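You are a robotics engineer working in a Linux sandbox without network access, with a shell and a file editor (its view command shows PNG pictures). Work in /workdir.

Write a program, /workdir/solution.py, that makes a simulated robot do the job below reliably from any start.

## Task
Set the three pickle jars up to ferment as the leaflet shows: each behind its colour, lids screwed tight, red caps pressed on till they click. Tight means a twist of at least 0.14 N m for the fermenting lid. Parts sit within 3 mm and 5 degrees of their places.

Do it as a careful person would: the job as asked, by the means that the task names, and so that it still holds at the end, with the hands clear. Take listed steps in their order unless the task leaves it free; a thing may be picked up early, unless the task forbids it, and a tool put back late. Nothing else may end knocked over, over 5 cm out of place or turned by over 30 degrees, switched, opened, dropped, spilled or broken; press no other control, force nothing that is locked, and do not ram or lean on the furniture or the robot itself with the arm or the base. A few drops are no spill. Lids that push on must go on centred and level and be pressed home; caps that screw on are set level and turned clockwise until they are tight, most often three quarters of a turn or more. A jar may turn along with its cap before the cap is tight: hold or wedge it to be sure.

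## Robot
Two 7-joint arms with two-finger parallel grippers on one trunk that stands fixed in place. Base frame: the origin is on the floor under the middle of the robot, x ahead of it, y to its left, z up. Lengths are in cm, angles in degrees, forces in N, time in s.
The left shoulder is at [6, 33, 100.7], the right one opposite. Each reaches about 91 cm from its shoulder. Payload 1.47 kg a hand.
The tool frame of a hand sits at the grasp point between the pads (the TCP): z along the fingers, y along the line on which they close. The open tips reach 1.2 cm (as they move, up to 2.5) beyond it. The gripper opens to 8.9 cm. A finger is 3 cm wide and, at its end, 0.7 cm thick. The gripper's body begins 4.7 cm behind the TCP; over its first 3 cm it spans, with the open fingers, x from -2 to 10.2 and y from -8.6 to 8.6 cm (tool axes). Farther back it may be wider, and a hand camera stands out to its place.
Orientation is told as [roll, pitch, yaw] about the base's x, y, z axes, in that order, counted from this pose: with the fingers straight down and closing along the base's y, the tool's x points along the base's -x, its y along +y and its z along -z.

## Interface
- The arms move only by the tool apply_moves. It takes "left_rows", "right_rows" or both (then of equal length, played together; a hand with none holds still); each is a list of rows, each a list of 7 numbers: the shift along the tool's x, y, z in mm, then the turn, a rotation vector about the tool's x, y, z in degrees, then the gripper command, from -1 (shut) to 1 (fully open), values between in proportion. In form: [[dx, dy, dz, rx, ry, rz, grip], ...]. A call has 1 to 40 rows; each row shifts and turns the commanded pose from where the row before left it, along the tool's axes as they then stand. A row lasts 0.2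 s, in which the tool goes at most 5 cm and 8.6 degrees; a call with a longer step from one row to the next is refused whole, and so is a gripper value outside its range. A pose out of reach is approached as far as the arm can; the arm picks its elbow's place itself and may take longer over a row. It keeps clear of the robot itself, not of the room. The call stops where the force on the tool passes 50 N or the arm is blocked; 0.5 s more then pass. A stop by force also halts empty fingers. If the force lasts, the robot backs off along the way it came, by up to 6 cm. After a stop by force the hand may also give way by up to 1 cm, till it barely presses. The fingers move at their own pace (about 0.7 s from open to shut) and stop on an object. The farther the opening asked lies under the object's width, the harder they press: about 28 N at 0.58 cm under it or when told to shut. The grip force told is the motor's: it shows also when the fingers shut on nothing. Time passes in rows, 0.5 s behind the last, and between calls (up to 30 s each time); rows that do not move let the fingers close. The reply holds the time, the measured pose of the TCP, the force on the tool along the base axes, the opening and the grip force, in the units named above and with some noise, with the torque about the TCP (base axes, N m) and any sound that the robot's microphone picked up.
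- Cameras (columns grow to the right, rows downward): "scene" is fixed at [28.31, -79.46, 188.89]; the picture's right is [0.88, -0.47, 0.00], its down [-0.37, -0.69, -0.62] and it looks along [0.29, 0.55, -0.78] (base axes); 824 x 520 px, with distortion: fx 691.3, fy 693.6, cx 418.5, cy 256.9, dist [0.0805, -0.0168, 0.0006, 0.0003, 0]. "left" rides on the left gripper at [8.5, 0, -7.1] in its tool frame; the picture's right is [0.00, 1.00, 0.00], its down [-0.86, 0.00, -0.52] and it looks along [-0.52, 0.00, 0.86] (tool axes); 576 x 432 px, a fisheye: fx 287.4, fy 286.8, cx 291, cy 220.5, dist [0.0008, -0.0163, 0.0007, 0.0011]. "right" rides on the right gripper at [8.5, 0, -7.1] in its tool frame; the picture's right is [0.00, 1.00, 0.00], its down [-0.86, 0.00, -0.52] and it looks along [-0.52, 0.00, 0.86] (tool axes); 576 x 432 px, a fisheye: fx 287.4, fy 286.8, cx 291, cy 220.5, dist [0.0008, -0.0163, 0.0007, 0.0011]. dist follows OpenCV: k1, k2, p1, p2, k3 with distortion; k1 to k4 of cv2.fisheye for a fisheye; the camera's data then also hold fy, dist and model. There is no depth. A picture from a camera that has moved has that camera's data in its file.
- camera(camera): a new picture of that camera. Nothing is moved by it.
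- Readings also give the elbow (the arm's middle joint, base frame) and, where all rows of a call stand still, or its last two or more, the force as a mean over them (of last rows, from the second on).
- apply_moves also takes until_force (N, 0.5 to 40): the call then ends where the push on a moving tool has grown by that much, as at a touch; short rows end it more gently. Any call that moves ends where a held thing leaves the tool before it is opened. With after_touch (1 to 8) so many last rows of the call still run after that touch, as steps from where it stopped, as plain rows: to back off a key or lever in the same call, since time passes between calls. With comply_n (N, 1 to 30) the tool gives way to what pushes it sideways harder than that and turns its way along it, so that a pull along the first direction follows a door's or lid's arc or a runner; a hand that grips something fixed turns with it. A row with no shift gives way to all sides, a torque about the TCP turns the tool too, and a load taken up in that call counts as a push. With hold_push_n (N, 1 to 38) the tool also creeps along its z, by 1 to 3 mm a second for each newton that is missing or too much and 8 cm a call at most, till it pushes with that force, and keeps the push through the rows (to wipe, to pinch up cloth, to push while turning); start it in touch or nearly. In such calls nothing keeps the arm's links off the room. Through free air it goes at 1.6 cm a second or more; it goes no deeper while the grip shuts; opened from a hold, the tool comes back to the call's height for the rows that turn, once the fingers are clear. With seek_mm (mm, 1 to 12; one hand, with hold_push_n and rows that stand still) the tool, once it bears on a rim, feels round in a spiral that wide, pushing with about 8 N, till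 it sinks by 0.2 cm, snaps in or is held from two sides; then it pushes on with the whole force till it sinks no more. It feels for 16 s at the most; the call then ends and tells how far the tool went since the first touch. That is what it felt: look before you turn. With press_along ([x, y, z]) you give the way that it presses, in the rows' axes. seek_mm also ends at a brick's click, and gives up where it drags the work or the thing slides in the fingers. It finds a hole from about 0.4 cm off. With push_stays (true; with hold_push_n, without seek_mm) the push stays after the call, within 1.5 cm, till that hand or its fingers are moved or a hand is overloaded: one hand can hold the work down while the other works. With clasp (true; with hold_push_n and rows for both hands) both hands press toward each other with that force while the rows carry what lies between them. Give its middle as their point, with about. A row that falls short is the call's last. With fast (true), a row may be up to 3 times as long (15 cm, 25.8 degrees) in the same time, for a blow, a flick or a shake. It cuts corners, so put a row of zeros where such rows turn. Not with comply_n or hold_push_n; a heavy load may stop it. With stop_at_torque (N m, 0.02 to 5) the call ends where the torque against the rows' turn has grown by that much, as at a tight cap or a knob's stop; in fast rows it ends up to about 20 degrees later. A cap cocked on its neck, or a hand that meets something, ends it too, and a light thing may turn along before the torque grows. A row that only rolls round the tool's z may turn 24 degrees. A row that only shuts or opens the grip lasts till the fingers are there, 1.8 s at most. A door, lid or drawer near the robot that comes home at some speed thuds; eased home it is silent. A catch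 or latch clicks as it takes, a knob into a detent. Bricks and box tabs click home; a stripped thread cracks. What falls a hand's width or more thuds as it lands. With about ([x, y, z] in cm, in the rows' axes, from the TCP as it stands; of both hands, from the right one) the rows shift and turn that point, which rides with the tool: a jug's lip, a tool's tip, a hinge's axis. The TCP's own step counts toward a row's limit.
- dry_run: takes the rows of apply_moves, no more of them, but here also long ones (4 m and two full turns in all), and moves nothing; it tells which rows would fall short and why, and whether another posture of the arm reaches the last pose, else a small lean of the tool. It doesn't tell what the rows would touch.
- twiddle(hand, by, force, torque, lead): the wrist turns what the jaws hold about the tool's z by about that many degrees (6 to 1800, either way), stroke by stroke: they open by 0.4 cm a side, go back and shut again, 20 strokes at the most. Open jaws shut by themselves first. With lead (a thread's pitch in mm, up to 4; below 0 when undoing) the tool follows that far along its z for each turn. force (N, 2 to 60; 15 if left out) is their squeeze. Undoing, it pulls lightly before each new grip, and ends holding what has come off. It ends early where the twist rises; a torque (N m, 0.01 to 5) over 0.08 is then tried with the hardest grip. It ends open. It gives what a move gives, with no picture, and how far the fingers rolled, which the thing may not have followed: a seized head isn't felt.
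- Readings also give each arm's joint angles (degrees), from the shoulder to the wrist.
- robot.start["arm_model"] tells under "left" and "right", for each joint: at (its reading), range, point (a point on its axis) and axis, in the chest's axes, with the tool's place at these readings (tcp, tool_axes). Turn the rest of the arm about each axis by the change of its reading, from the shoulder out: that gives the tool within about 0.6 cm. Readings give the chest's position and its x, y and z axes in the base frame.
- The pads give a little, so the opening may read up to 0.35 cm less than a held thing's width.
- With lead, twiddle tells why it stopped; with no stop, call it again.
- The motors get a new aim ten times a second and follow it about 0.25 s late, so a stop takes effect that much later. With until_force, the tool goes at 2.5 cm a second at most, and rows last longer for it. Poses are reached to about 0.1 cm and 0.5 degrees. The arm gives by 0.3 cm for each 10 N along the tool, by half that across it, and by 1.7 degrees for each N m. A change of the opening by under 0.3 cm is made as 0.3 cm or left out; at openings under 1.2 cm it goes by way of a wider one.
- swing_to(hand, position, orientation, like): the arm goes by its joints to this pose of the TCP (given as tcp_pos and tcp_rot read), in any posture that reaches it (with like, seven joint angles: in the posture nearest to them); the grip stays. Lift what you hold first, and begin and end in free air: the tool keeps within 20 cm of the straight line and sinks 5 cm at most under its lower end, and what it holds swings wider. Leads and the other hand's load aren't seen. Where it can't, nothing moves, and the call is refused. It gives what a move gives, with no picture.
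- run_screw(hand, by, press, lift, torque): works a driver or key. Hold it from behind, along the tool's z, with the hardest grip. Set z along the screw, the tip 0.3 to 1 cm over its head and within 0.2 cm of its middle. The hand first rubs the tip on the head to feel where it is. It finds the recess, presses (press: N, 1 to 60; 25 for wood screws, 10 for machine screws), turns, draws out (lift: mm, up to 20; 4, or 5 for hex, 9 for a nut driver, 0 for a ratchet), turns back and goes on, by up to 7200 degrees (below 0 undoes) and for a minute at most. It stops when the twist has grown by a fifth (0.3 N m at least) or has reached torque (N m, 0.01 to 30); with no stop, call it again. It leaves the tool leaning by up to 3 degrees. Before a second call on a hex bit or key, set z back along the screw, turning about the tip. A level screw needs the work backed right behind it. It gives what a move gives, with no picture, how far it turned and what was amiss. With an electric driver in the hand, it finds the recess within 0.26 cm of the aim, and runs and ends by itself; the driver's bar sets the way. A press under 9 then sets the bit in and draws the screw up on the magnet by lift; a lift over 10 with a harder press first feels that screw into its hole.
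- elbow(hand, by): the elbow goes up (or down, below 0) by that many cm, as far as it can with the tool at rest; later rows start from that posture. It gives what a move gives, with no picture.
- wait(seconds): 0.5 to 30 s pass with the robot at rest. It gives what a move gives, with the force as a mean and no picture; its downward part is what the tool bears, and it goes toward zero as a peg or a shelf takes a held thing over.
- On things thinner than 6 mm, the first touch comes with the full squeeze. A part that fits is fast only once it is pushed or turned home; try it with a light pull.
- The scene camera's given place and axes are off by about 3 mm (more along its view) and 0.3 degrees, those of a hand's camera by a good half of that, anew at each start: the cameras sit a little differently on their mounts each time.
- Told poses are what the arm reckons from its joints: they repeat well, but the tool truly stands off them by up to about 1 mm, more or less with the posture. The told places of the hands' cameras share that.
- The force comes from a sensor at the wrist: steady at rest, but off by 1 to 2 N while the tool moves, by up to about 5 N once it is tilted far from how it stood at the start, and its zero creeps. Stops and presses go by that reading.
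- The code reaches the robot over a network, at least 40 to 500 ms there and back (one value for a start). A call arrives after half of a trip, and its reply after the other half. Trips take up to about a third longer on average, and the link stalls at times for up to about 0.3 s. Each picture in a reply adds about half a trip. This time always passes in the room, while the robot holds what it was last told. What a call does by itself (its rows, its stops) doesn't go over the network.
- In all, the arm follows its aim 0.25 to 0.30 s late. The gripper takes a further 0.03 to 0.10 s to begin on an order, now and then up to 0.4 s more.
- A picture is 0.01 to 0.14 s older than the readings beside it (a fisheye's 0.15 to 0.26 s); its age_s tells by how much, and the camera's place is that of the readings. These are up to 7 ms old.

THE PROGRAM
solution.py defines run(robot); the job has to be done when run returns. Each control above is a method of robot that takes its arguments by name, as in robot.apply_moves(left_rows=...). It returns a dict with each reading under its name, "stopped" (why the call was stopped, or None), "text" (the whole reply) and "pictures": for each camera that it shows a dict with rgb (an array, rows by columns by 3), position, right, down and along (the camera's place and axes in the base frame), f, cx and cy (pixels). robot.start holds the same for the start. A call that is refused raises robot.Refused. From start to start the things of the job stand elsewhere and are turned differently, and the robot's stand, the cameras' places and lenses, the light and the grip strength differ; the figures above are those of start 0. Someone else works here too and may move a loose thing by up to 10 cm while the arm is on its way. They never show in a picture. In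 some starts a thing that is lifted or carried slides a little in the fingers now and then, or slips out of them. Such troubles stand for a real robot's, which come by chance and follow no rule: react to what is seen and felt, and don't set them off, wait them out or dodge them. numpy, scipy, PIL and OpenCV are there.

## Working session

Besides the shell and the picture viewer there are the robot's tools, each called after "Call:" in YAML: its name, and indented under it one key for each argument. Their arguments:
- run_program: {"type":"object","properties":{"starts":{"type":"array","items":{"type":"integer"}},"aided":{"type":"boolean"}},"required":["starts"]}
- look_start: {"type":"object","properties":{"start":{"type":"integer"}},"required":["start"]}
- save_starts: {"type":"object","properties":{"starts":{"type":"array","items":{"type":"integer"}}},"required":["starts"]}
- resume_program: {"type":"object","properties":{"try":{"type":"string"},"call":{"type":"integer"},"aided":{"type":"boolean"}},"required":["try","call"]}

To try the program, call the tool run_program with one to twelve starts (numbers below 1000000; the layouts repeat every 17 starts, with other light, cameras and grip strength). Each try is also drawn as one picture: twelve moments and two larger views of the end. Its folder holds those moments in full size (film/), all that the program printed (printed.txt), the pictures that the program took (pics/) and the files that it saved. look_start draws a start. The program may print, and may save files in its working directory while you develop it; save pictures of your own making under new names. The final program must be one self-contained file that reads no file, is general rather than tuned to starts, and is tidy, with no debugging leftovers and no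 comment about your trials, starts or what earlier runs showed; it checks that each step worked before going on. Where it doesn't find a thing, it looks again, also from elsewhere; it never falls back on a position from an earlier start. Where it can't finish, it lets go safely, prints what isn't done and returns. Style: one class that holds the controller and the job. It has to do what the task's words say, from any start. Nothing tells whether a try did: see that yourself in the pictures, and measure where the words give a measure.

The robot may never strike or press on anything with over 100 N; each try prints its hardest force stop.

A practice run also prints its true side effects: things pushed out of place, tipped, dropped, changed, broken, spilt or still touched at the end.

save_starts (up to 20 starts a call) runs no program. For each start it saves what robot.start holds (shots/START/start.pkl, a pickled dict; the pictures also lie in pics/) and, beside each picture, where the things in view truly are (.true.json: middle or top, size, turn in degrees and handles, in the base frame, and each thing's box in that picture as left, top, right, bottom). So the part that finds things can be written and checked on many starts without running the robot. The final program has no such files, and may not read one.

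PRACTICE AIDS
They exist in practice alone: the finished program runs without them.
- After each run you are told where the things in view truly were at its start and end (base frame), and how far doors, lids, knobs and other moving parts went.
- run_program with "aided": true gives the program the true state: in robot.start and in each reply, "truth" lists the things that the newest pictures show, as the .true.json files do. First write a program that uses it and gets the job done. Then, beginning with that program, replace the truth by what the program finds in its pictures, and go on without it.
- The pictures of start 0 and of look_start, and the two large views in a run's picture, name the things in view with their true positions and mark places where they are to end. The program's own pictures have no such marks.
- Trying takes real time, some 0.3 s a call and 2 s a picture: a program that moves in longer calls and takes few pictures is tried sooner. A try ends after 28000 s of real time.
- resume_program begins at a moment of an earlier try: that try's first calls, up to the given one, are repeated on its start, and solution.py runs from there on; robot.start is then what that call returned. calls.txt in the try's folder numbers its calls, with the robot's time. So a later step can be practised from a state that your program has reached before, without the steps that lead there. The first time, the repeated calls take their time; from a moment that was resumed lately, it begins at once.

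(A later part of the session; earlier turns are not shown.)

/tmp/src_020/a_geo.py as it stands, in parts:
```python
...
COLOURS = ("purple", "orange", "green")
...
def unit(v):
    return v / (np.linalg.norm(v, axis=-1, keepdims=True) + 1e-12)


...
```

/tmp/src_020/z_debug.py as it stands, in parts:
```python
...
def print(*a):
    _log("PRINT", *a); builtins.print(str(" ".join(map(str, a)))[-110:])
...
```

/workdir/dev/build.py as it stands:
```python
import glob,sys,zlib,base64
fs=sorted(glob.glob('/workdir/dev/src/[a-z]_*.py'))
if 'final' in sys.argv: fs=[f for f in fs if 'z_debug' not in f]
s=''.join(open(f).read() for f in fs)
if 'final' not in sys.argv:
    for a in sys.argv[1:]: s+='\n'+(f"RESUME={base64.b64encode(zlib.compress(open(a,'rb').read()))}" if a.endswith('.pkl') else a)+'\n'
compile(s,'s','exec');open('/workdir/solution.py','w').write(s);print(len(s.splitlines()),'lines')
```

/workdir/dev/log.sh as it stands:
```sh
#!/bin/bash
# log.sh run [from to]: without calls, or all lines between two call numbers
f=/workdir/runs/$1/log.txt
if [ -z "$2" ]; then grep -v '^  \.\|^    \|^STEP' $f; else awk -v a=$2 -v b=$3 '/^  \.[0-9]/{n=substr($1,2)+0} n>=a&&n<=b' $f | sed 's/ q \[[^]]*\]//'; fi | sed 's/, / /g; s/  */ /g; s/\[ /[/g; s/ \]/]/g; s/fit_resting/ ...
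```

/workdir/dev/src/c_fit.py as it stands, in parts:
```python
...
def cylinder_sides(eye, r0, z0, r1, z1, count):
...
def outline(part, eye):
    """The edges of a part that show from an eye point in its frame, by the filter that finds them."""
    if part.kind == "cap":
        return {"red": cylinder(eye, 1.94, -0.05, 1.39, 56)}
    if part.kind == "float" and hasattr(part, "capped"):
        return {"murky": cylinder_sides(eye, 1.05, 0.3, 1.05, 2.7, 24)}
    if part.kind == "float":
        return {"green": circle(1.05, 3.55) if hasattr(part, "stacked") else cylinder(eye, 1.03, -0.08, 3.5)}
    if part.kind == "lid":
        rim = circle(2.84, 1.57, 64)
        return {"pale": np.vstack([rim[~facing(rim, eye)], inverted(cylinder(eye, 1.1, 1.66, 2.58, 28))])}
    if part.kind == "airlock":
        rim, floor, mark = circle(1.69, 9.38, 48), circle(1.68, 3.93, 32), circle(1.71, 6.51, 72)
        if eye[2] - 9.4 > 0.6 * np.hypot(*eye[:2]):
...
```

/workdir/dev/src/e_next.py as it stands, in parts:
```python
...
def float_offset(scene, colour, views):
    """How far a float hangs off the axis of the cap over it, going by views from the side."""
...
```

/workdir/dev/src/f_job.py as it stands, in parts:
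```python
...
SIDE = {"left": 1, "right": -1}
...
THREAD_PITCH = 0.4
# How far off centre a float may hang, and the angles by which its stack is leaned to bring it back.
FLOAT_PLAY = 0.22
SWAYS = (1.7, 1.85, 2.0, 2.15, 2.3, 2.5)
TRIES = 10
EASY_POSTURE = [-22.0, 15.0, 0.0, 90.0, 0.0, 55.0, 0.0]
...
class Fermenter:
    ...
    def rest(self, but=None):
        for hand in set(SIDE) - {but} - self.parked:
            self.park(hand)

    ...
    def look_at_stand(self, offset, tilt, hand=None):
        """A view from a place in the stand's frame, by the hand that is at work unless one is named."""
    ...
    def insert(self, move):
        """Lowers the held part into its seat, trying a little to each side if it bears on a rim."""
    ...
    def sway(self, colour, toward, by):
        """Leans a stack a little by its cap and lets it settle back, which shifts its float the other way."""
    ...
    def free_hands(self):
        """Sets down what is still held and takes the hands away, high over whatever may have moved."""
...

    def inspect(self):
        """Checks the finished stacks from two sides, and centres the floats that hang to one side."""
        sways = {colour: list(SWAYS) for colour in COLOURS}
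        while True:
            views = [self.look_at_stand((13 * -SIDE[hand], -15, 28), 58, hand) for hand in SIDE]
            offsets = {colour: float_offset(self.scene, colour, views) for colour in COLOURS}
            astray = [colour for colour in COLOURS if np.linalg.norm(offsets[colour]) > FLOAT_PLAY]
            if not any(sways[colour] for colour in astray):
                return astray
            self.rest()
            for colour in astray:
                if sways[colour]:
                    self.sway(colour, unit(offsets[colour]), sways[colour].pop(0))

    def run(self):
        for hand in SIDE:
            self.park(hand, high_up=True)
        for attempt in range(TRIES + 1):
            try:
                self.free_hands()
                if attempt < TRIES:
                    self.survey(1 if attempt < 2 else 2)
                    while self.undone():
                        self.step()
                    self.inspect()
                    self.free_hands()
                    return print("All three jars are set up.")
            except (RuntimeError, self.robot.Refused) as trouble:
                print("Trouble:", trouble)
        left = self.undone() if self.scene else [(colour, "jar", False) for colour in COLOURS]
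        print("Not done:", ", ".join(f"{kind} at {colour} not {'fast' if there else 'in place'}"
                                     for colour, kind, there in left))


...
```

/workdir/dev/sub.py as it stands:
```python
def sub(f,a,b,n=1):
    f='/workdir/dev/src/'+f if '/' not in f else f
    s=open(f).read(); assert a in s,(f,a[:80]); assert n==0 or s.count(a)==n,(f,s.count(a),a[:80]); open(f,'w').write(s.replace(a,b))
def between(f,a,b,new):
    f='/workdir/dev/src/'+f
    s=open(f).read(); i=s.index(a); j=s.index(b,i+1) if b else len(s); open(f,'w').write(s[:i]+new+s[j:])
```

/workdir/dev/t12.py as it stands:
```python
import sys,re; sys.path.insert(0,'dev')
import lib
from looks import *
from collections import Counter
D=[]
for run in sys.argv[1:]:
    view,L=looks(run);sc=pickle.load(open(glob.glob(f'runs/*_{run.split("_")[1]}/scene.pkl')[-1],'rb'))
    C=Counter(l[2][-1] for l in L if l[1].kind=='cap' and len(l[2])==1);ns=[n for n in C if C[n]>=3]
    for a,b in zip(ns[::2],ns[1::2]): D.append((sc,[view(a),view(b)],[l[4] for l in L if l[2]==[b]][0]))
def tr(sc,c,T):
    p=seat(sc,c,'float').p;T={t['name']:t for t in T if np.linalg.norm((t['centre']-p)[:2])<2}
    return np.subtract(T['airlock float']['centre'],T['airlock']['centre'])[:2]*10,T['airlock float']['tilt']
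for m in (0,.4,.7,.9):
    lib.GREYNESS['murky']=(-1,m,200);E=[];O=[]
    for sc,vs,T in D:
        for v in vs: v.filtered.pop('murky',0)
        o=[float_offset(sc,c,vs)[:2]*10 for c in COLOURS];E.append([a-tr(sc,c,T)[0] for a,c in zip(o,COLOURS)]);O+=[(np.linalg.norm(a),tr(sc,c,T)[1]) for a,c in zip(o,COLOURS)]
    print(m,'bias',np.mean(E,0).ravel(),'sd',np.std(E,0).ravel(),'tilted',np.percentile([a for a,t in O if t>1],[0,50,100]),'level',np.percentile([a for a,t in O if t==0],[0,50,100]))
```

Call:
resume_program:
  try: "020_start121"
  call: 519
  aided: true

```text
start 121: the program ran to its end; ended at 2004 s after 458 calls; force stops 0; side effects: none; picture: runs/024_start121/film.png
truly, at the start (base frame, cm): jar stand middle [69.9, 16.1, 75.7], turned -72.0 degrees; red cabbage jar middle [76.4, 36.4, 80.0], turned -87.0 degrees; airlock middle [85.8, 4.5, 78.7], turned 34.0 degrees; airlock float middle [62.6, -27.2, 76.8], turned -167.0 degrees; carrot jar middle [75.5, 54.8, 80.0], turned -87.0 degrees; airlock middle [54.4, -27.4, 78.7], turned -132.0 degrees; airlock float middle [66.6, -15.5, 76.8], turned -84.0 degrees; gherkin jar middle [77.1, 46.4, 80.0], turned -20.0 degrees; airlock middle [71.8, -26.7, 76.7], turned 63.0 degrees; airlock float middle [55.6, 7.4, 75.8], turned -15.0 degrees; fermenting lid middle [63.6, 54.2, 76.3], turned -87.0 degrees; dust cap middle [58.2, -5.3, 75.7], turned 13.0 degrees; fermenting lid middle [64.0, 45.0, 76.3], turned -87.0 degrees; dust cap middle [58.7, -11.9, 75.7], turned -71.0 degrees; fermenting lid middle [64.4, 35.9, 76.3], turned -87.0 degrees; dust cap middle [60.1, -19.2, 75.7], turned 112.0 degrees
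truly, at the end (base frame, cm): jar stand middle [70.0, 16.2, 75.7], turned -73.0 degrees; red cabbage jar middle [68.7, 24.3, 80.0], turned -73.0 degrees; airlock middle [68.6, 24.3, 89.2], turned 36.0 degrees; airlock float middle [73.3, 8.6, 90.8], turned -119.0 degrees; carrot jar middle [71.2, 16.6, 80.0], turned -73.0 degrees; airlock middle [73.5, 8.8, 89.2], turned -94.0 degrees; airlock float middle [71.5, 16.5, 90.8], turned -48.0 degrees; gherkin jar middle [73.5, 8.8, 80.0], turned -72.0 degrees; airlock middle [71.2, 16.5, 89.2], turned 110.0 degrees; airlock float middle [68.4, 24.1, 90.8], turned -3.0 degrees; fermenting lid middle [71.2, 16.6, 85.0], turned -148.0 degrees; dust cap middle [68.6, 24.3, 93.5], turned 29.0 degrees; fermenting lid middle [68.7, 24.3, 85.0], turned -164.0 degrees; dust cap middle [71.2, 16.5, 93.5], turned -20.0 degrees; fermenting lid middle [73.5, 8.8, 85.0], turned -109.0 degrees; dust cap middle [73.5, 8.8, 93.5], turned 148.0 degrees
```

```bash
cd /workdir && for c in p o g; do grep -E "MEAS $c|PRINT|heard" runs/024_start121/log.txt | sed -E 's/ +/ /g; s/MEAS //' | cut -c1-100; done; grep -c 'out of reach' runs/024_start121/log.txt
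```

```text
p [-0.7 -2.2] T[ 0. -3.]t3 -> -107 2.4
p [-1. -1.9] T[ 0. -2.]t0 -> -52 3.2
p [-2. 2.7] T[-2. 2.]t2 -> 126 2.4
p [-1.6 3. ] T[-1. 3.]t1 -> 118 2.6
p [ 0.1 -2.1] T[ 1. -3.]t3 -> -112 3.2
p [1.4 1.8] T[2. 2.]t3 -> 52 2.4
p [1.3 1.7] T[2. 2.]t3 -> 62 3.2
p [-0.7 -2.3] T[ 0. -3.]t2 -> -107 2.4
p [-0.7 -2.5] T[ 0. -3.]t3 -> -105 2.6
p [-0.7 -2.8] T[ 0. -3.]t3 -> -104 2.8
p [-0.3 -2.3] T[ 0. -3.]t1 -> -98 3.0
p [-0.1 -2. ] T[ 0. -3.]t2 -> -10 3.2
o [ 0.3 -0.2] T[ 1. -1.]t0 -> 176 3.2
o [-2.6 -1. ] T[-3. -1.]t0 -> -160 2.4
o [-2.8 -1. ] T[-3. -1.]t1 -> -161 2.6
o [-0.8 -0.5] T[-1. 0.]t0 -> 18 3.2
o [-2.9 -0.6] T[-3. -1.]t2 -> -168 2.4
o [-1.9 -0.6] T[-2. 0.]t0 -> -152 3.2
o [1.4 1. ] T[1. 1.]t0 -> -147 3.2
o [2.8 0.6] T[3. 0.]t2 -> 11 2.4
o [2.8 0.5] T[2. 0.]t0 -> 9 2.6
o [-1.6 -0.6] T[-2. -1.]t0 -> 162 3.2
o [ 2.3 -0.7] T[ 3. -1.]t3 -> -16 2.4
o [ 2.5 -0.4] T[3. 0.]t3 -> -10 2.6
g [-0.3 0.6] T[-1. 0.]t0 -> 18 3.2
g [-2.6 -1. ] T[-2. -1.]t1 -> -159 2.4
g [2.8 1.2] T[2. 2.]t3 -> 24 2.6
g [-2.2 -0.7] T[-3. -1.]t3 -> -162 2.8
g [2.5 1.2] T[3. 1.]t3 -> 26 3.0
g [-2.4 -1.2] T[-3. -2.]t3 -> -153 3.2
g [2.3 1.7] T[3. 2.]t3 -> 37 3.2
g [2.4 1.5] T[3. 2.]t0 -> 31 3.2
g [-2.3 -1. ] T[-3. -2.]t3 -> -157 3.2
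g [2.3 1.6] T[2. 1.]t3 -> 35 3.2
g [-2. -1.1] T[-3. -1.]t3 -> -152 3.2
g [2.4 1.6] T[3. 1.]t3 -> 33 3.2
0
```

```bash
cd /workdir && export OMP_NUM_THREADS=1 OPENBLAS_NUM_THREADS=1 && python3 - <<'E'
import sys; sys.path.insert(0,'/workdir/dev')
from sub import *
sub('c_fit.py','cylinder_sides(eye, 1.05, 0.3, 1.05, 2.7, 24)','cylinder_sides(eye, 1.05, 1.0, 1.05, 2.6, 20)')
between('f_job.py','    def inspect','    def run','''    def inspect(self):
        """Checks the finished stacks from two sides and centres their floats; tells where that failed."""
        angles, last = dict.fromkeys(COLOURS, SWAY), dict.fromkeys(COLOURS, 0 * Z)
        for attempt in range(TRIES + 1):
            views = [self.look_at_stand((-13 * SIDE[hand], -15, 28), 60, hand) for hand in SIDE]
            offsets = {colour: float_offset(self.scene, colour, views) for colour in COLOURS}
            astray = [colour for colour in COLOURS if np.linalg.norm(offsets[colour]) > FLOAT_PLAY]
            self.rest()
            if not astray or attempt == TRIES:
                return astray
            for colour in astray:
                angles[colour] = min(angles[colour] + 0.15 * np.sign(offsets[colour] @ last[colour]), 1.25 * SWAY)
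                last[colour] = unit(offsets[colour])
                self.sway(colour, last[colour], angles[colour])

''')
sub('f_job.py','''# How far off centre a float may hang, and the angles by which its stack is leaned to bring it back.
FLOAT_PLAY = 0.22
SWAYS = (1.7, 1.85, 2.0, 2.15, 2.3, 2.5)
''','''# How far off centre a float may hang, and the angle by which its stack is first leaned to bring it back.
FLOAT_PLAY, SWAY = 0.24, 2.15
''')
sub('f_job.py','''                    self.inspect()
                    self.free_hands()
                    return print("All three jars are set up.")
''','''                    astray = " and ".join(self.inspect())
                    return print(f"Not done: float off centre at {astray}" if astray else "All three jars are set up.")
''')
sub('/workdir/dev/t12.py','(0,.4,.7,.9)','(.3,.45,.55,.7)')
E
python3 dev/t12.py 023_start129; python3 dev/t12.py 024_start121
```

```text
0.3 bias [-0.87  0.39 -0.57 -0.06 -0.06  0.1 ] sd [0.58 0.47 0.21 0.43 0.25 0.32] tilted [2.33 3.3  3.69] level [0.19 2.68 3.76]
0.45 bias [-0.64  0.21 -0.34 -0.11  0.13  0.06] sd [0.56 0.45 0.2  0.43 0.24 0.32] tilted [2.5  3.11 3.45] level [0.36 2.41 3.46]
0.55 bias [-0.53  0.08  0.09 -0.39  0.26  0.05] sd [0.56 0.45 0.22 0.46 0.23 0.31] tilted [2.6  2.88 3.11] level [0.48 2.16 3.21]
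0.7 bias [-0.4  -0.1   0.28 -0.49  0.44  0.08] sd [0.55 0.45 0.2  0.43 0.24 0.31] tilted [2.54 2.75 2.91] level [0.46 2.05 2.87]
0.3 bias [-0.73  0.49 -0.01  0.32 -0.36  0.4 ] sd [0.24 0.42 0.39 0.42 0.75 0.44] tilted [2.06 2.7  3.58] level [0.24 1.75 2.89]
0.45 bias [-0.65  0.47  0.03  0.21 -0.1   0.24] sd [0.24 0.43 0.41 0.41 0.61 0.47] tilted [2.07 2.72 3.42] level [0.23 1.7  2.84]
0.55 bias [-0.57  0.45  0.05  0.12  0.05  0.16] sd [0.24 0.45 0.42 0.43 0.62 0.54] tilted [2.05 2.69 3.29] level [0.29 1.67 2.83]
0.7 bias [-0.42  0.43  0.08  0.02  0.18  0.11] sd [0.24 0.52 0.46 0.44 0.59 0.55] tilted [1.95 2.64 3.2 ] level [0.4  1.64 2.84]
```

```bash
cd /workdir && python3 dev/build.py STATES=1
```

```text
1719 lines
```

Call:
run_program:
  starts: [204,205,206,207,208,209,210,211,212,213,214,215]

```text
start 204: the program ran to its end; ended at 2438 s after 975 calls; force stops 0; side effects: pj carrot broken; picture: runs/025_start204/film.png
truly, at the start (base frame, cm): jar stand middle [70.0, 0.9, 75.7], turned -93.0 degrees; red cabbage jar middle [75.6, 21.5, 80.0], turned -89.0 degrees; airlock middle [56.6, -18.3, 78.7], turned -41.0 degrees; airlock float middle [79.6, 4.5, 75.8], turned -83.0 degrees; carrot jar middle [75.4, 39.9, 80.0], turned -89.0 degrees; airlock middle [84.2, -26.4, 78.7], turned 172.0 degrees; airlock float middle [70.1, -27.6, 76.8], turned -94.0 degrees; gherkin jar middle [75.5, 30.7, 80.0], turned -89.0 degrees; airlock middle [83.0, -36.7, 78.7], turned -30.0 degrees; airlock float middle [68.2, -42.4, 75.0], turned -178.0 degrees; fermenting lid middle [63.4, 39.8, 76.3], turned -89.0 degrees; dust cap middle [63.1, -19.6, 75.7], turned -94.0 degrees; fermenting lid middle [63.5, 30.6, 76.3], turned -89.0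 degrees; dust cap middle [62.6, -27.1, 75.7], turned -94.0 degrees; fermenting lid middle [62.3, 19.7, 76.3], turned -163.0 degrees; dust cap middle [61.8, -39.4, 75.7], turned -78.0 degrees
truly, at the end (base frame, cm): jar stand middle [78.1, 1.7, 75.7], turned -95.0 degrees; red cabbage jar middle [79.9, 9.8, 80.0], turned -95.0 degrees; airlock middle [56.6, -18.3, 78.7], turned -41.0 degrees; airlock float middle [60.0, 8.1, 75.8], turned -84.0 degrees; airlock middle [84.2, -26.4, 78.7], turned 172.0 degrees; airlock float middle [70.1, -27.6, 76.8], turned -94.0 degrees; gherkin jar middle [78.5, -6.5, 80.0], turned -95.0 degrees; airlock middle [83.0, -36.7, 78.7], turned -30.0 degrees; airlock float middle [68.2, -42.4, 75.0], turned -178.0 degrees; fermenting lid middle [63.4, 39.8, 76.3], turned -89.0 degrees; dust cap middle [63.1, -19.6, 75.7], turned -94.0 degrees; fermenting lid middle [63.5, 30.6, 76.3], turned -89.0 degrees; dust cap middle [62.6, -27.1, 75.7], turned -94.0 degrees; fermenting lid middle [62.3, 19.7, 76.3], turned -163.0 degrees; dust cap middle [61.8, -39.4, 75.7], turned -78.0 degrees; pickle jar board middle [69.5, 30.7, 74.5], turned -89.0 degrees
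Trouble: the stand is not where it was
s way: stopped in row 10 (left hand): the held thing left the tool; the commanded pose is now the measured one
Trouble: there is no way to bring the next jar to its seat
Trouble: there is no way to bring the next jar to its seat
Trouble: there is no way to bring the next jar to its seat
Trouble: there is no way to bring the next jar to its seat
Trouble: there is no way to bring the next jar to its seat
Trouble: there is no way to bring the next jar to its seat
Trouble: there is no way to bring the next jar to its seat
Trouble: there is no way to bring the next jar to its seat
float at green not in place, cap at purple not in place, cap at orange not in place, cap at green not in place

start 205: the program ran to its end; ended at 1810 s after 730 calls; force stops 0; side effects: none; picture: runs/025_start205/film.png
truly, at the start (base frame, cm): jar stand middle [69.3, 17.7, 75.7], turned -89.0 degrees; red cabbage jar middle [72.5, 36.3, 80.0], turned -91.0 degrees; airlock middle [70.6, -13.9, 76.7], turned 95.0 degrees; airlock float middle [72.8, -27.2, 75.1], turned 170.0 degrees; carrot jar middle [72.7, 54.7, 80.0], turned -91.0 degrees; airlock middle [57.2, -8.8, 78.7], turned 79.0 degrees; airlock float middle [68.0, -10.2, 76.8], turned -100.0 degrees; gherkin jar middle [72.6, 45.5, 80.0], turned -91.0 degrees; airlock middle [86.5, -21.2, 75.7], turned 55.0 degrees; airlock float middle [53.1, -17.3, 75.8], turned -91.0 degrees; fermenting lid middle [60.7, 54.8, 76.3], turned -91.0 degrees; dust cap middle [64.3, -1.5, 75.7], turned -96.0 degrees; fermenting lid middle [60.6, 45.6, 76.3], turned -91.0 degrees; dust cap middle [64.3, -9.1, 75.7], turned -40.0 degrees; fermenting lid middle [60.5, 36.4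, 76.3], turned -91.0 degrees; dust cap middle [63.9, -23.7, 75.7], turned 106.0 degrees
truly, at the end (base frame, cm): jar stand middle [69.2, 17.7, 75.7], turned -89.0 degrees; red cabbage jar middle [70.3, 25.9, 80.0], turned -91.0 degrees; airlock middle [70.5, 9.5, 89.2], turned -103.0 degrees; airlock float middle [70.4, 9.6, 90.8], turned 13.0 degrees; carrot jar middle [70.3, 17.7, 80.0], turned -89.0 degrees; airlock middle [70.3, 17.7, 89.2], turned 122.0 degrees; airlock float middle [70.3, 18.0, 90.8], turned -80.0 degrees; gherkin jar middle [70.6, 9.5, 80.0], turned -91.0 degrees; airlock middle [70.3, 25.9, 89.2], turned 90.0 degrees; airlock float middle [70.2, 25.9, 90.8], turned -46.0 degrees; fermenting lid middle [70.6, 9.5, 85.0], turned -168.0 degrees; dust cap middle [70.3, 17.7, 93.5], turned -83.0 degrees; fermenting lid middle [70.3, 17.7, 85.0], turned 164.0 degrees; dust cap middle [70.3, 25.9, 93.5], turned -10.0 degrees; fermenting lid middle [70.3, 25.9, 85.0], turned 176.0 degrees; dust cap middle [70.5, 9.5, 93.5], turned 121.0 degrees
Trouble: the cap is not where it was
Not done: float off centre at orange

start 206: the program ran to its end; ended at 1318 s after 541 calls; force stops 0; side effects: none; picture: runs/025_start206/film.png
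truly, at the start (base frame, cm): jar stand middle [69.9, 16.1, 75.7], turned -72.0 degrees; red cabbage jar middle [76.4, 36.4, 80.0], turned -87.0 degrees; airlock middle [85.8, 4.5, 78.7], turned 34.0 degrees; airlock float middle [62.6, -27.2, 76.8], turned -167.0 degrees; carrot jar middle [75.5, 54.8, 80.0], turned -87.0 degrees; airlock middle [54.4, -27.4, 78.7], turned -132.0 degrees; airlock float middle [66.6, -15.5, 76.8], turned -84.0 degrees; gherkin jar middle [77.1, 46.4, 80.0], turned -20.0 degrees; airlock middle [71.8, -26.7, 76.7], turned 63.0 degrees; airlock float middle [55.6, 7.4, 75.8], turned -15.0 degrees; fermenting lid middle [63.6, 54.2, 76.3], turned -87.0 degrees; dust cap middle [58.2, -5.3, 75.7], turned 13.0 degrees; fermenting lid middle [64.0, 45.0, 76.3], turned -87.0 degrees; dust cap middle [58.7, -11.9, 75.7], turned -71.0 degrees; fermenting lid middle [64.4, 35.9, 76.3], turned -87.0 degrees; dust cap middle [60.1, -19.2, 75.7], turned 112.0 degrees
truly, at the end (base frame, cm): jar stand middle [70.0, 16.1, 75.7], turned -73.0 degrees; red cabbage jar middle [68.7, 24.3, 80.0], turned -75.0 degrees; airlock middle [68.7, 24.3, 89.2], turned 34.0 degrees; airlock float middle [73.5, 8.7, 90.8], turned -130.0 degrees; carrot jar middle [71.1, 16.5, 80.0], turned -75.0 degrees; airlock middle [73.5, 8.7, 89.2], turned -102.0 degrees; airlock float middle [71.1, 16.5, 90.8], turned -51.0 degrees; gherkin jar middle [73.6, 8.7, 80.0], turned -75.0 degrees; airlock middle [71.1, 16.5, 89.2], turned 105.0 degrees; airlock float middle [68.7, 24.4, 90.8], turned 6.0 degrees; fermenting lid middle [73.6, 8.7, 85.0], turned -135.0 degrees; dust cap middle [68.7, 24.3, 93.5], turned 22.0 degrees; fermenting lid middle [68.7, 24.3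, 85.0], turned 180.0 degrees; dust cap middle [71.1, 16.5, 93.5], turned -25.0 degrees; fermenting lid middle [71.1, 16.5, 85.0], turned -104.0 degrees; dust cap middle [73.5, 8.7, 93.5], turned 141.0 degrees
All three jars are set up.

start 207: the program ran to its end; ended at 1109 s after 526 calls; force stops 0; side effects: none; picture: runs/025_start207/film.png
truly, at the start (base frame, cm): jar stand middle [68.3, 5.8, 75.7], turned -93.0 degrees; red cabbage jar middle [75.1, 26.1, 80.0], turned 164.0 degrees; airlock middle [58.0, -5.9, 78.7], turned -123.0 degrees; airlock float middle [51.1, -2.2, 75.8], turned 172.0 degrees; carrot jar middle [72.0, 45.1, 80.0], turned -84.0 degrees; airlock middle [69.1, -27.5, 76.7], turned 73.0 degrees; airlock float middle [68.5, -22.0, 76.8], turned -90.0 degrees; gherkin jar middle [73.0, 36.0, 80.0], turned -84.0 degrees; airlock middle [81.7, -5.0, 78.7], turned 117.0 degrees; airlock float middle [76.0, -34.5, 76.8], turned 81.0 degrees; fermenting lid middle [60.1, 43.9, 76.3], turned -84.0 degrees; dust cap middle [61.0, -14.5, 75.7], turned -90.0 degrees; fermenting lid middle [61.0, 34.8, 76.3], turned -84.0 degrees; dust cap middle [61.3, -23.3, 75.7], turned -104.0 degrees; fermenting lid middle [62.0, 25.6, 76.3], turned -84.0 degrees; dust cap middle [62.3, -38.7, 74.7], turned -29.0 degrees
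truly, at the end (base frame, cm): jar stand middle [68.4, 5.8, 75.7], turned -93.0 degrees; red cabbage jar middle [70.0, 13.9, 80.0], turned -95.0 degrees; airlock middle [70.0, 13.9, 89.2], turned -106.0 degrees; airlock float middle [69.9, 13.8, 90.8], turned -163.0 degrees; carrot jar middle [69.6, 5.7, 80.0], turned -96.0 degrees; airlock middle [69.5, 5.7, 89.2], turned -90.0 degrees; airlock float middle [69.5, 5.7, 90.8], turned -82.0 degrees; gherkin jar middle [69.1, -2.5, 80.0], turned -95.0 degrees; airlock middle [69.1, -2.5, 89.2], turned 88.0 degrees; airlock float middle [69.1, -2.5, 90.8], turned 63.0 degrees; fermenting lid middle [69.6, 5.7, 85.0], turned 168.0 degrees; dust cap middle [70.0, 13.9, 93.5], turned -57.0 degrees; fermenting lid middle [70.0, 13.9, 85.0], turned 166.0 degrees; dust cap middle [69.1, -2.5, 93.5], turned -87.0 degrees; fermenting lid middle [69.1, -2.5, 85.0], turned -142.0 degrees; dust cap middle [69.5, 5.7, 93.5], turned 74.0 degrees
Trouble: the airlock is not where it was
All three jars are set up.

start 208: the program ran to its end; ended at 1428 s after 644 calls; force stops 0; side effects: none; picture: runs/025_start208/film.png
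truly, at the start (base frame, cm): jar stand middle [68.5, -3.0, 75.7], turned -90.0 degrees; red cabbage jar middle [76.9, 18.2, 80.0], turned -81.0 degrees; airlock middle [79.5, -1.5, 78.7], turned 12.0 degrees; airlock float middle [62.4, -36.7, 76.8], turned -95.0 degrees; carrot jar middle [73.4, 34.7, 80.0], turned 99.0 degrees; airlock middle [55.1, -33.1, 78.7], turned 60.0 degrees; airlock float middle [68.7, -30.8, 76.8], turned -88.0 degrees; gherkin jar middle [75.4, 27.3, 80.0], turned -81.0 degrees; airlock middle [85.9, -29.6, 78.7], turned -164.0 degrees; airlock float middle [52.8, -39.6, 75.8], turned 137.0 degrees; fermenting lid middle [62.1, 34.5, 76.3], turned -81.0 degrees; dust cap middle [60.9, -23.6, 75.7], turned -88.0 degrees; fermenting lid middle [61.6, 27.1, 76.3], turned 101.0 degrees; dust cap middle [62.3, -30.7, 75.7], turned -13.0 degrees; fermenting lid middle [65.0, 16.3, 76.3], turned -81.0 degrees; dust cap middle [60.3, -42.5, 75.7], turned -118.0 degrees
truly, at the end (base frame, cm): jar stand middle [68.5, -3.0, 75.7], turned -90.0 degrees; red cabbage jar middle [69.8, 5.2, 80.0], turned -93.0 degrees; airlock middle [69.7, -11.2, 89.2], turned -3.0 degrees; airlock float middle [69.5, 5.2, 90.8], turned -68.0 degrees; carrot jar middle [69.7, -3.0, 80.0], turned -93.0 degrees; airlock middle [69.7, -3.0, 89.2], turned 90.0 degrees; airlock float middle [69.9, -2.9, 90.8], turned -57.0 degrees; gherkin jar middle [69.7, -11.2, 80.0], turned -93.0 degrees; airlock middle [69.7, 5.2, 89.2], turned 166.0 degrees; airlock float middle [69.5, -11.1, 90.8], turned 166.0 degrees; fermenting lid middle [69.8, 5.2, 85.0], turned 160.0 degrees; dust cap middle [69.7, 5.2, 93.5], turned -73.0 degrees; fermenting lid middle [69.7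, -11.2, 85.0], turned 54.0 degrees; dust cap middle [69.7, -11.2, 93.5], turned 30.0 degrees; fermenting lid middle [69.7, -3.0, 85.0], turned -129.0 degrees; dust cap middle [69.7, -3.0, 93.5], turned -73.0 degrees
Trouble: the left hand touched something on its way
Trouble: something is in the way at the free place
Trouble: something is in the way at the free place
Trouble: something is in the way at the free place
Trouble: something is in the way at the free place
All three jars are set up.

start 209: the program ran to its end; ended at 1071 s after 473 calls; force stops 0; side effects: none; picture: runs/025_start209/film.png
truly, at the start (base frame, cm): jar stand middle [71.9, 6.7, 75.7], turned -88.0 degrees; red cabbage jar middle [72.8, 26.8, 80.0], turned -92.0 degrees; airlock middle [55.3, 2.7, 78.7], turned -76.0 degrees; airlock float middle [53.3, -12.9, 75.8], turned -96.0 degrees; carrot jar middle [71.6, 47.0, 80.0], turned 136.0 degrees; airlock middle [61.9, -40.7, 78.7], turned 56.0 degrees; airlock float middle [70.6, -25.1, 76.8], turned -87.0 degrees; gherkin jar middle [73.4, 35.0, 80.0], turned 105.0 degrees; airlock middle [79.3, -39.7, 78.7], turned -1.0 degrees; airlock float middle [55.3, -3.3, 75.8], turned -90.0 degrees; fermenting lid middle [61.4, 45.7, 76.3], turned -92.0 degrees; dust cap middle [62.7, -18.0, 75.7], turned -87.0 degrees; fermenting lid middle [61.1, 36.5, 76.3], turned -92.0 degrees; dust cap middle [63.1, -25.5, 75.7], turned -87.0 degrees; fermenting lid middle [61.9, 25.7, 76.3], turned 167.0 degrees; dust cap middle [63.5, -33.0, 75.7], turned -87.0 degrees
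truly, at the end (base frame, cm): jar stand middle [71.9, 6.6, 75.7], turned -88.0 degrees; red cabbage jar middle [72.9, 14.9, 80.0], turned -91.0 degrees; airlock middle [73.2, 6.7, 89.2], turned -77.0 degrees; airlock float middle [73.1, 6.7, 90.8], turned -70.0 degrees; carrot jar middle [73.2, 6.7, 80.0], turned -91.0 degrees; airlock middle [73.4, -1.5, 89.2], turned 101.0 degrees; airlock float middle [73.3, -1.7, 90.8], turned -55.0 degrees; gherkin jar middle [73.4, -1.5, 80.0], turned -90.0 degrees; airlock middle [72.9, 14.9, 89.2], turned 44.0 degrees; airlock float middle [72.9, 15.0, 90.8], turned -76.0 degrees; fermenting lid middle [73.4, -1.5, 85.0], turned -154.0 degrees; dust cap middle [72.9, 14.9, 93.5], turned -46.0 degrees; fermenting lid middle [73.2, 6.7, 85.0], turned -109.0 degrees; dust cap middle [73.2, 6.7, 93.5], turned -73.0 degrees; fermenting lid middle [72.9, 14.9, 85.0], turned 120.0 degrees; dust cap middle [73.4, -1.5, 93.5], turned -29.0 degrees
All three jars are set up.

start 210: the program ran to its end; ended at 1445 s after 557 calls; force stops 0; side effects: pj right tipped; pj right on the floor; pj float0 on the floor; pj cap0 on the floor; pj float1 on the floor; pj cap1 on the floor; picture: runs/025_start210/film.png
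truly, at the start (base frame, cm): jar stand middle [68.0, 16.2, 75.7], turned -92.0 degrees; red cabbage jar middle [75.2, 35.9, 80.0], turned -88.0 degrees; airlock middle [85.9, -7.8, 75.7], turned -62.0 degrees; airlock float middle [60.6, -29.4, 75.8], turned 75.0 degrees; carrot jar middle [74.7, 54.2, 80.0], turned -88.0 degrees; airlock middle [51.9, -9.3, 78.7], turned 76.0 degrees; airlock float middle [68.5, -12.0, 76.8], turned -90.0 degrees; gherkin jar middle [74.9, 45.1, 80.0], turned -88.0 degrees; airlock middle [55.2, 2.1, 78.7], turned -67.0 degrees; airlock float middle [84.0, -25.2, 75.8], turned -157.0 degrees; fermenting lid middle [62.7, 53.9, 76.3], turned -88.0 degrees; dust cap middle [61.0, -4.5, 75.7], turned -90.0 degrees; fermenting lid middle [62.9, 44.7, 76.3], turned -88.0 degrees; dust cap middle [61.0, -12.0, 75.7], turned -90.0 degrees; fermenting lid middle [63.2, 35.5, 76.3], turned -88.0 degrees; dust cap middle [62.1, -18.2, 75.7], turned -36.0 degrees
truly, at the end (base frame, cm): jar stand middle [70.5, -22.4, 75.7], turned -99.0 degrees; red cabbage jar middle [74.3, -14.8, 79.9], turned -100.0 degrees; airlock middle [85.9, -7.8, 75.7], turned -62.0 degrees; airlock float middle [55.6, -59.1, 1.0], turned -25.0 degrees; carrot jar middle [60.0, 10.1, 79.0], turned -135.0 degrees; airlock middle [51.9, -9.3, 78.7], turned 76.0 degrees; airlock float middle [82.9, -81.6, 1.0], turned 34.0 degrees; gherkin jar middle [70.5, -30.6, 80.0], turned -98.0 degrees; airlock middle [55.2, 2.1, 78.7], turned -67.0 degrees; airlock float middle [84.0, -25.2, 75.8], turned -157.0 degrees; fermenting lid middle [62.7, 53.9, 76.3], turned -88.0 degrees; dust cap middle [95.1, -146.7, 0.7], turned 108.0 degrees; fermenting lid middle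 [62.9, 44.7, 76.3], turned -88.0 degrees; fermenting lid middle [63.2, 35.5, 76.3], turned -88.0 degrees; dust cap middle [172.3, -26.8, 0.7], turned 42.0 degrees; pickle jar board middle [68.9, 44.9, 74.5], turned -88.0 degrees
Trouble: the jar has left the fingers
ts way: stopped in row 4 (left hand): the held thing left the tool; the commanded pose is now the measured one
Trouble: the stand is not where it was
Trouble: the stand is not where it was
Trouble: the stand is not where it was
Trouble: something is in the way of the fingers at the airlock
Trouble: the left hand fell short of its goal
Trouble: the left hand fell short of its goal
Trouble: the left hand fell short of its goal
Trouble: the left hand fell short of its goal
float at green not in place, cap at purple not in place, cap at orange not in place, cap at green not in place

start 211: the program ran to its end; ended at 1139 s after 500 calls; force stops 0; side effects: none; picture: runs/025_start211/film.png
truly, at the start (base frame, cm): jar stand middle [66.9, 12.7, 75.7], turned -92.0 degrees; red cabbage jar middle [71.9, 33.8, 80.0], turned 176.0 degrees; airlock middle [55.1, 6.9, 78.7], turned -65.0 degrees; airlock float middle [67.6, -32.2, 75.8], turned 83.0 degrees; carrot jar middle [73.8, 50.8, 80.0], turned -90.0 degrees; airlock middle [69.6, -4.8, 76.7], turned 79.0 degrees; airlock float middle [68.5, -17.0, 76.8], turned -90.0 degrees; gherkin jar middle [73.8, 41.6, 80.0], turned -90.0 degrees; airlock middle [71.3, -11.4, 76.7], turned -39.0 degrees; airlock float middle [54.6, -21.7, 75.8], turned -79.0 degrees; fermenting lid middle [60.8, 52.6, 76.3], turned -65.0 degrees; dust cap middle [61.0, -9.5, 75.7], turned -90.0 degrees; fermenting lid middle [63.7, 43.3, 76.3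], turned -116.0 degrees; dust cap middle [61.0, -17.0, 75.7], turned -90.0 degrees; fermenting lid middle [61.7, 32.4, 76.3], turned -90.0 degrees; dust cap middle [62.7, -23.9, 75.7], turned -90.0 degrees
truly, at the end (base frame, cm): jar stand middle [66.9, 12.7, 75.7], turned -92.0 degrees; red cabbage jar middle [68.4, 20.9, 80.0], turned -95.0 degrees; airlock middle [68.4, 20.9, 89.2], turned -50.0 degrees; airlock float middle [67.9, 4.4, 90.8], turned 109.0 degrees; carrot jar middle [68.1, 12.7, 80.0], turned -94.0 degrees; airlock middle [68.1, 12.7, 89.2], turned 120.0 degrees; airlock float middle [67.9, 12.8, 90.8], turned -81.0 degrees; gherkin jar middle [67.8, 4.5, 80.0], turned -94.0 degrees; airlock middle [67.8, 4.5, 89.2], turned 120.0 degrees; airlock float middle [68.3, 20.9, 90.8], turned -46.0 degrees; fermenting lid middle [67.8, 4.5, 85.0], turned -142.0 degrees; dust cap middle [68.4, 20.9, 93.5], turned -47.0 degrees; fermenting lid middle [68.1, 12.7, 85.0], turned 166.0 degrees; dust cap middle [68.1, 12.7, 93.5], turned -57.0 degrees; fermenting lid middle [68.4, 20.9, 85.0], turned -152.0 degrees; dust cap middle [67.8, 4.5, 93.5], turned -32.0 degrees
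All three jars are set up.

start 212: the program ran to its end; ended at 1208 s after 546 calls; force stops 0; side effects: none; picture: runs/025_start212/film.png
truly, at the start (base frame, cm): jar stand middle [69.3, 11.5, 75.7], turned -85.0 degrees; red cabbage jar middle [73.7, 30.4, 80.0], turned -149.0 degrees; airlock middle [55.1, 8.0, 78.7], turned 145.0 degrees; airlock float middle [54.4, -4.0, 75.8], turned 134.0 degrees; carrot jar middle [73.9, 50.7, 80.0], turned -94.0 degrees; airlock middle [87.6, -24.1, 75.7], turned 118.0 degrees; airlock float middle [68.5, -17.0, 76.8], turned -90.0 degrees; gherkin jar middle [75.0, 42.6, 80.0], turned 113.0 degrees; airlock middle [55.3, -9.2, 78.7], turned 67.0 degrees; airlock float middle [84.6, -8.1, 75.8], turned -54.0 degrees; fermenting lid middle [61.9, 51.5, 76.3], turned -94.0 degrees; dust cap middle [61.0, -9.5, 75.7], turned -90.0 degrees; fermenting lid middle [61.3, 42.3, 76.3], turned -94.0 degrees; dust cap middle [61.0, -17.0, 75.7], turned -90.0 degrees; fermenting lid middle [60.7, 33.1, 76.3], turned -94.0 degrees; dust cap middle [61.9, -33.1, 74.7], turned 149.0 degrees
truly, at the end (base frame, cm): jar stand middle [69.3, 11.5, 75.7], turned -85.0 degrees; red cabbage jar middle [69.7, 19.8, 80.0], turned -87.0 degrees; airlock middle [69.7, 19.8, 89.2], turned 161.0 degrees; airlock float middle [69.5, 19.8, 90.8], turned 145.0 degrees; carrot jar middle [70.5, 11.7, 80.0], turned -87.0 degrees; airlock middle [71.2, 3.5, 89.2], turned 157.0 degrees; airlock float middle [71.2, 3.6, 90.8], turned -80.0 degrees; gherkin jar middle [71.2, 3.5, 80.0], turned -87.0 degrees; airlock middle [70.4, 11.7, 89.2], turned 96.0 degrees; airlock float middle [70.5, 11.7, 90.8], turned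 -44.0 degrees; fermenting lid middle [71.2, 3.5, 85.0], turned -156.0 degrees; dust cap middle [69.7, 19.8, 93.5], turned -45.0 degrees; fermenting lid middle [70.5, 11.7, 85.0], turned -171.0 degrees; dust cap middle [70.4, 11.7, 93.5], turned -58.0 degrees; fermenting lid middle [69.7, 19.8, 85.0], turned -171.0 degrees; dust cap middle [71.2, 3.5, 93.5], turned -89.0 degrees
Trouble: the float is not where it was
All three jars are set up.

start 213: the program ran to its end; ended at 1566 s after 646 calls; force stops 0; side effects: none; picture: runs/025_start213/film.png
truly, at the start (base frame, cm): jar stand middle [66.8, 7.6, 75.7], turned -90.0 degrees; red cabbage jar middle [76.2, 26.5, 80.0], turned 42.0 degrees; airlock middle [66.5, -37.5, 78.7], turned 30.0 degrees; airlock float middle [52.4, 5.4, 75.8], turned -147.0 degrees; carrot jar middle [73.7, 45.8, 80.0], turned -85.0 degrees; airlock middle [83.4, -34.2, 78.7], turned 16.0 degrees; airlock float middle [68.0, -23.3, 76.8], turned -92.0 degrees; gherkin jar middle [74.5, 36.6, 80.0], turned -85.0 degrees; airlock middle [81.3, -10.2, 78.7], turned 76.0 degrees; airlock float middle [81.9, -27.9, 75.0], turned -90.0 degrees; fermenting lid middle [61.7, 44.8, 76.3], turned -85.0 degrees; dust cap middle [60.7, -15.6, 75.7], turned -92.0 degrees; fermenting lid middle [62.5, 35.6, 76.3], turned -85.0 degrees; dust cap middle [61.6, -21.8, 75.7], turned 85.0 degrees; fermenting lid middle [63.3, 26.5, 76.3], turned -85.0 degrees; dust cap middle [59.2, -35.7, 75.7], turned 112.0 degrees
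truly, at the end (base frame, cm): jar stand middle [66.8, 7.7, 75.7], turned -90.0 degrees; red cabbage jar middle [68.0, 15.9, 80.0], turned -92.0 degrees; airlock middle [68.0, 7.6, 89.2], turned 66.0 degrees; airlock float middle [67.9, 15.9, 90.8], turned -130.0 degrees; carrot jar middle [68.0, 7.6, 80.0], turned -91.0 degrees; airlock middle [67.9, 15.9, 89.2], turned 16.0 degrees; airlock float middle [67.9, -0.8, 90.8], turned -80.0 degrees; gherkin jar middle [67.9, -0.6, 80.0], turned -91.0 degrees; airlock middle [67.9, -0.6, 89.2], turned 93.0 degrees; airlock float middle [68.2, 7.5, 90.8], turned -129.0 degrees; fermenting lid middle [68.0, 7.6, 85.0], turned -161.0 degrees; dust cap middle [68.0, 7.6, 93.5], turned -26.0 degrees; fermenting lid middle [68.0, 15.9, 85.0], turned -118.0 degrees; dust cap middle [67.9, 15.9, 93.5], turned 115.0 degrees; fermenting lid middle [67.9, -0.6, 85.0], turned -101.0 degrees; dust cap middle [67.9, -0.6, 93.5], turned 142.0 degrees
All three jars are set up.

start 214: the program ran to its end; ended at 1023 s after 502 calls; force stops 0; side effects: none; picture: runs/025_start214/film.png
truly, at the start (base frame, cm): jar stand middle [68.5, 2.0, 75.7], turned -90.0 degrees; red cabbage jar middle [75.0, 22.0, 80.0], turned 130.0 degrees; airlock middle [82.5, -2.6, 78.7], turned 92.0 degrees; airlock float middle [51.1, 4.7, 75.8], turned 39.0 degrees; carrot jar middle [75.2, 40.5, 80.0], turned -87.0 degrees; airlock middle [80.4, -8.7, 78.7], turned 54.0 degrees; airlock float middle [67.1, -26.5, 76.8], turned -93.0 degrees; gherkin jar middle [75.7, 31.3, 80.0], turned -87.0 degrees; airlock middle [81.3, -25.8, 78.7], turned 75.0 degrees; airlock float middle [59.0, -13.3, 76.8], turned 20.0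 degrees; fermenting lid middle [61.1, 41.0, 76.3], turned 34.0 degrees; dust cap middle [59.9, -18.6, 75.7], turned -93.0 degrees; fermenting lid middle [63.7, 30.7, 76.3], turned -87.0 degrees; dust cap middle [59.6, -26.1, 75.7], turned -93.0 degrees; fermenting lid middle [62.4, 21.2, 76.3], turned 46.0 degrees; dust cap middle [60.4, -44.0, 74.7], turned 33.0 degrees
truly, at the end (base frame, cm): jar stand middle [68.5, 2.0, 75.7], turned -90.0 degrees; red cabbage jar middle [69.7, 10.2, 80.0], turned -93.0 degrees; airlock middle [69.7, -6.2, 89.2], turned 62.0 degrees; airlock float middle [69.8, 10.2, 90.8], turned 59.0 degrees; carrot jar middle [69.7, 2.0, 80.0], turned -93.0 degrees; airlock middle [69.7, 2.0, 89.2], turned 9.0 degrees; airlock float middle [69.8, -6.2, 90.8], turned -65.0 degrees; gherkin jar middle [69.7, -6.2, 80.0], turned -93.0 degrees; airlock middle [69.7, 10.2, 89.2], turned 105.0 degrees; airlock float middle [69.6, 2.0, 90.8], turned 38.0 degrees; fermenting lid middle [69.7, 2.0, 85.0], turned -48.0 degrees; dust cap middle [69.7, 10.2, 93.5], turned -62.0 degrees; fermenting lid middle [69.7, -6.2, 85.0], turned -132.0 degrees; dust cap middle [69.7, -6.2, 93.5], turned -33.0 degrees; fermenting lid middle [69.7, 10.2, 85.0], turned 14.0 degrees; dust cap middle [69.7, 2.0, 93.5], turned 122.0 degrees
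All three jars are set up.

start 215: the program ran to its end; ended at 1055 s after 490 calls; force stops 0; side effects: none; picture: runs/025_start215/film.png
truly, at the start (base frame, cm): jar stand middle [66.7, 6.1, 75.7], turned -96.0 degrees; red cabbage jar middle [72.7, 27.4, 80.0], turned -176.0 degrees; airlock middle [79.8, -0.3, 78.7], turned -63.0 degrees; airlock float middle [52.1, 12.8, 75.8], turned 168.0 degrees; carrot jar middle [72.9, 46.3, 80.0], turned -85.0 degrees; airlock middle [82.2, -8.3, 78.7], turned -87.0 degrees; airlock float middle [70.7, -22.2, 76.8], turned -89.0 degrees; gherkin jar middle [73.7, 37.1, 80.0], turned -85.0 degrees; airlock middle [84.6, -22.5, 75.7], turned -47.0 degrees; airlock float middle [53.2, -17.1, 75.8], turned 123.0 degrees; fermenting lid middle [58.3, 46.5, 76.3], turned 65.0 degrees; dust cap middle [65.0, -11.6, 75.7], turned -155.0 degrees; fermenting lid middle [61.8, 36.0, 76.3], turned -85.0 degrees; dust cap middle [63.2, -22.3, 75.7], turned -89.0 degrees; fermenting lid middle [62.6, 26.9, 76.3], turned -85.0 degrees; dust cap middle [63.5, -36.8, 75.3], turned -176.0 degrees
truly, at the end (base frame, cm): jar stand middle [66.7, 6.1, 75.7], turned -96.0 degrees; red cabbage jar middle [68.8, 14.1, 80.0], turned -99.0 degrees; airlock middle [67.0, -2.2, 89.2], turned -93.0 degrees; airlock float middle [68.9, 14.1, 90.8], turned -177.0 degrees; carrot jar middle [67.9, 6.0, 80.0], turned -99.0 degrees; airlock middle [67.9, 6.0, 89.2], turned -86.0 degrees; airlock float middle [67.1, -2.2, 90.8], turned -82.0 degrees; gherkin jar middle [67.0, -2.2, 80.0], turned -99.0 degrees; airlock middle [68.8, 14.1, 89.2], turned -15.0 degrees; airlock float middle [67.9, 6.1, 90.8],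 turned 132.0 degrees; fermenting lid middle [67.0, -2.2, 85.0], turned -14.0 degrees; dust cap middle [68.8, 14.1, 93.5], turned 175.0 degrees; fermenting lid middle [68.8, 14.1, 85.0], turned -117.0 degrees; dust cap middle [67.0, -2.2, 93.5], turned -74.0 degrees; fermenting lid middle [67.9, 6.0, 85.0], turned -147.0 degrees; dust cap middle [67.9, 6.0, 93.5], turned 126.0 degrees
All three jars are set up.
```

```bash
cd /workdir; W=150 dev/log.sh 025_start204 | head -42; grep -n 'Trouble' runs/025_start204/log.txt | head -2
```

```text
SCENE [4 6 8 10 12 14 18 20 22 25 27 29] {'purple': 0 'orange': 0 'green': 0} 
PICK float [79.56 4.58 75.89] left lean 24 cost 1.7
 fr #32 float [79.59 4.53 75.89] sc .78 moved [.03 -.05 -.]
 fr #34 float [79.59 4.53 75.89] sc .72 moved [-.01 -. -.]
SET_DOWN [60. 8. 73.95]
 fh #38 float [59.94 8.02 79.81] sc .62 tilt .2 slid [. . .] .0
 lower .54 foot [60.01 8. 74.09]
PICK purplejar [75.52 21.62 80.08] left lean 8 cost 1.0
 fr #45 purplejar [75.58 21.55 80.07] sc .70 moved [.06 -.07 -.01]
 fr #47 purplejar [75.58 21.54 80.03] sc .69 moved [. -.01 -.05]
LINE_UP purple
 fh #50 purplejar [68.12 9.28 84.79] sc .57 slid [. . .] .0
 fw #50 stand [71.22 .86 75.65] sc .15 moved [1.28 -.06 .]
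PRINT Trouble: the stand is not where it was
SET_DOWN [70. 22. 74.95]
 fh #53 purplejar [69.92 22.02 83.85] sc .57 tilt .1 slid [. . .] .0
 lower .49 foot [69.89 22.02 75.04]
SCENE [62 66 68 70 72 74 76 80 82 84 86 88 90] {'purple': 0 'orange': 0 'green': 0} 
PICK purplejar [69.89 22.15 80.02] left lean 24 cost 1.8
 fr #93 purplejar [69.9 22.1 80.01] sc .71 moved [.01 -.05 -.01]
 fr #95 purplejar [69.94 22.08 80.01] sc .66 moved [.04 -.02 .01]
LINE_UP purple
 fh #99 purplejar [76.6 10.17 84.91] sc .61 tilt .2 slid [. . .] .0
 fw #99 stand [78. 1.74 75.6] sc .89 moved [-.03 -.06 -.02]
 fh #101 purplejar [79.95 9.76 83.37] sc .61 tilt .2 slid [. . .] .0
 fw #101 stand [78.01 1.74 75.59] sc .89 moved [. -.01 -.01]
 lower .56 foot [79.94 9.79 75.05]
 fw #110 purplejar [79.87 9.88 79.89] sc .70 moved [-.08 .08 .]
PICK orangejar [75.37 39.97 80.12] left lean 32 cost 3.9
 fr #116 orangejar [75.42 39.94 80.12] sc .73 moved [.06 -.03 -.]
 fr #118 orangejar [75.43 39.92 80.12] sc .69 moved [.01 -.02 -.01]
LINE_UP orange
PRINT Trouble: the left hand was stopped on its way: stopped in row 10 (left hand): the held thing left the tool; the commanded pose is now the measur
SCENE [126 130 132 134 136 138 140 144 146 148 150 152 154 158 160 162 164 166 168 170 172 174 178 180 182 184 186 188 190 192 194] {'purple': 1 'oran
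SCENE [126 130 132 134 136 138 140 144 146 148 150 152 154 158 160 162 164 166 168 170 172 174 178 180 182 184 186 188 190 192 194 198 201 203 205 207
PICK greenjar [75.41 30.68 79.98] left lean 42 cost 5.0
 fr #226 greenjar [75.39 30.67 79.99] sc .75 moved [-.02 -.01 .]
 fr #228 greenjar [75.39 30.66 80.02] sc .66 moved [-. -.02 .03]
LINE_UP green
 fh #231 greenjar [74.89 -6.12 84.74] sc .59 tilt .3 slid [. . .] .0
 fw #231 stand [78.06 1.85 75.65] sc .84 moved [.05 .04 .02]
 fh #234 greenjar [78.51 -6.47 83.32] sc .59 tilt .2 slid [. . .] .0
68:PRINT Trouble: the stand is not where it was
157:PRINT Trouble: the left hand was stopped on its way: stopped in row 10 (left hand): the held thing left the tool; the commanded pose is now the measured one
```

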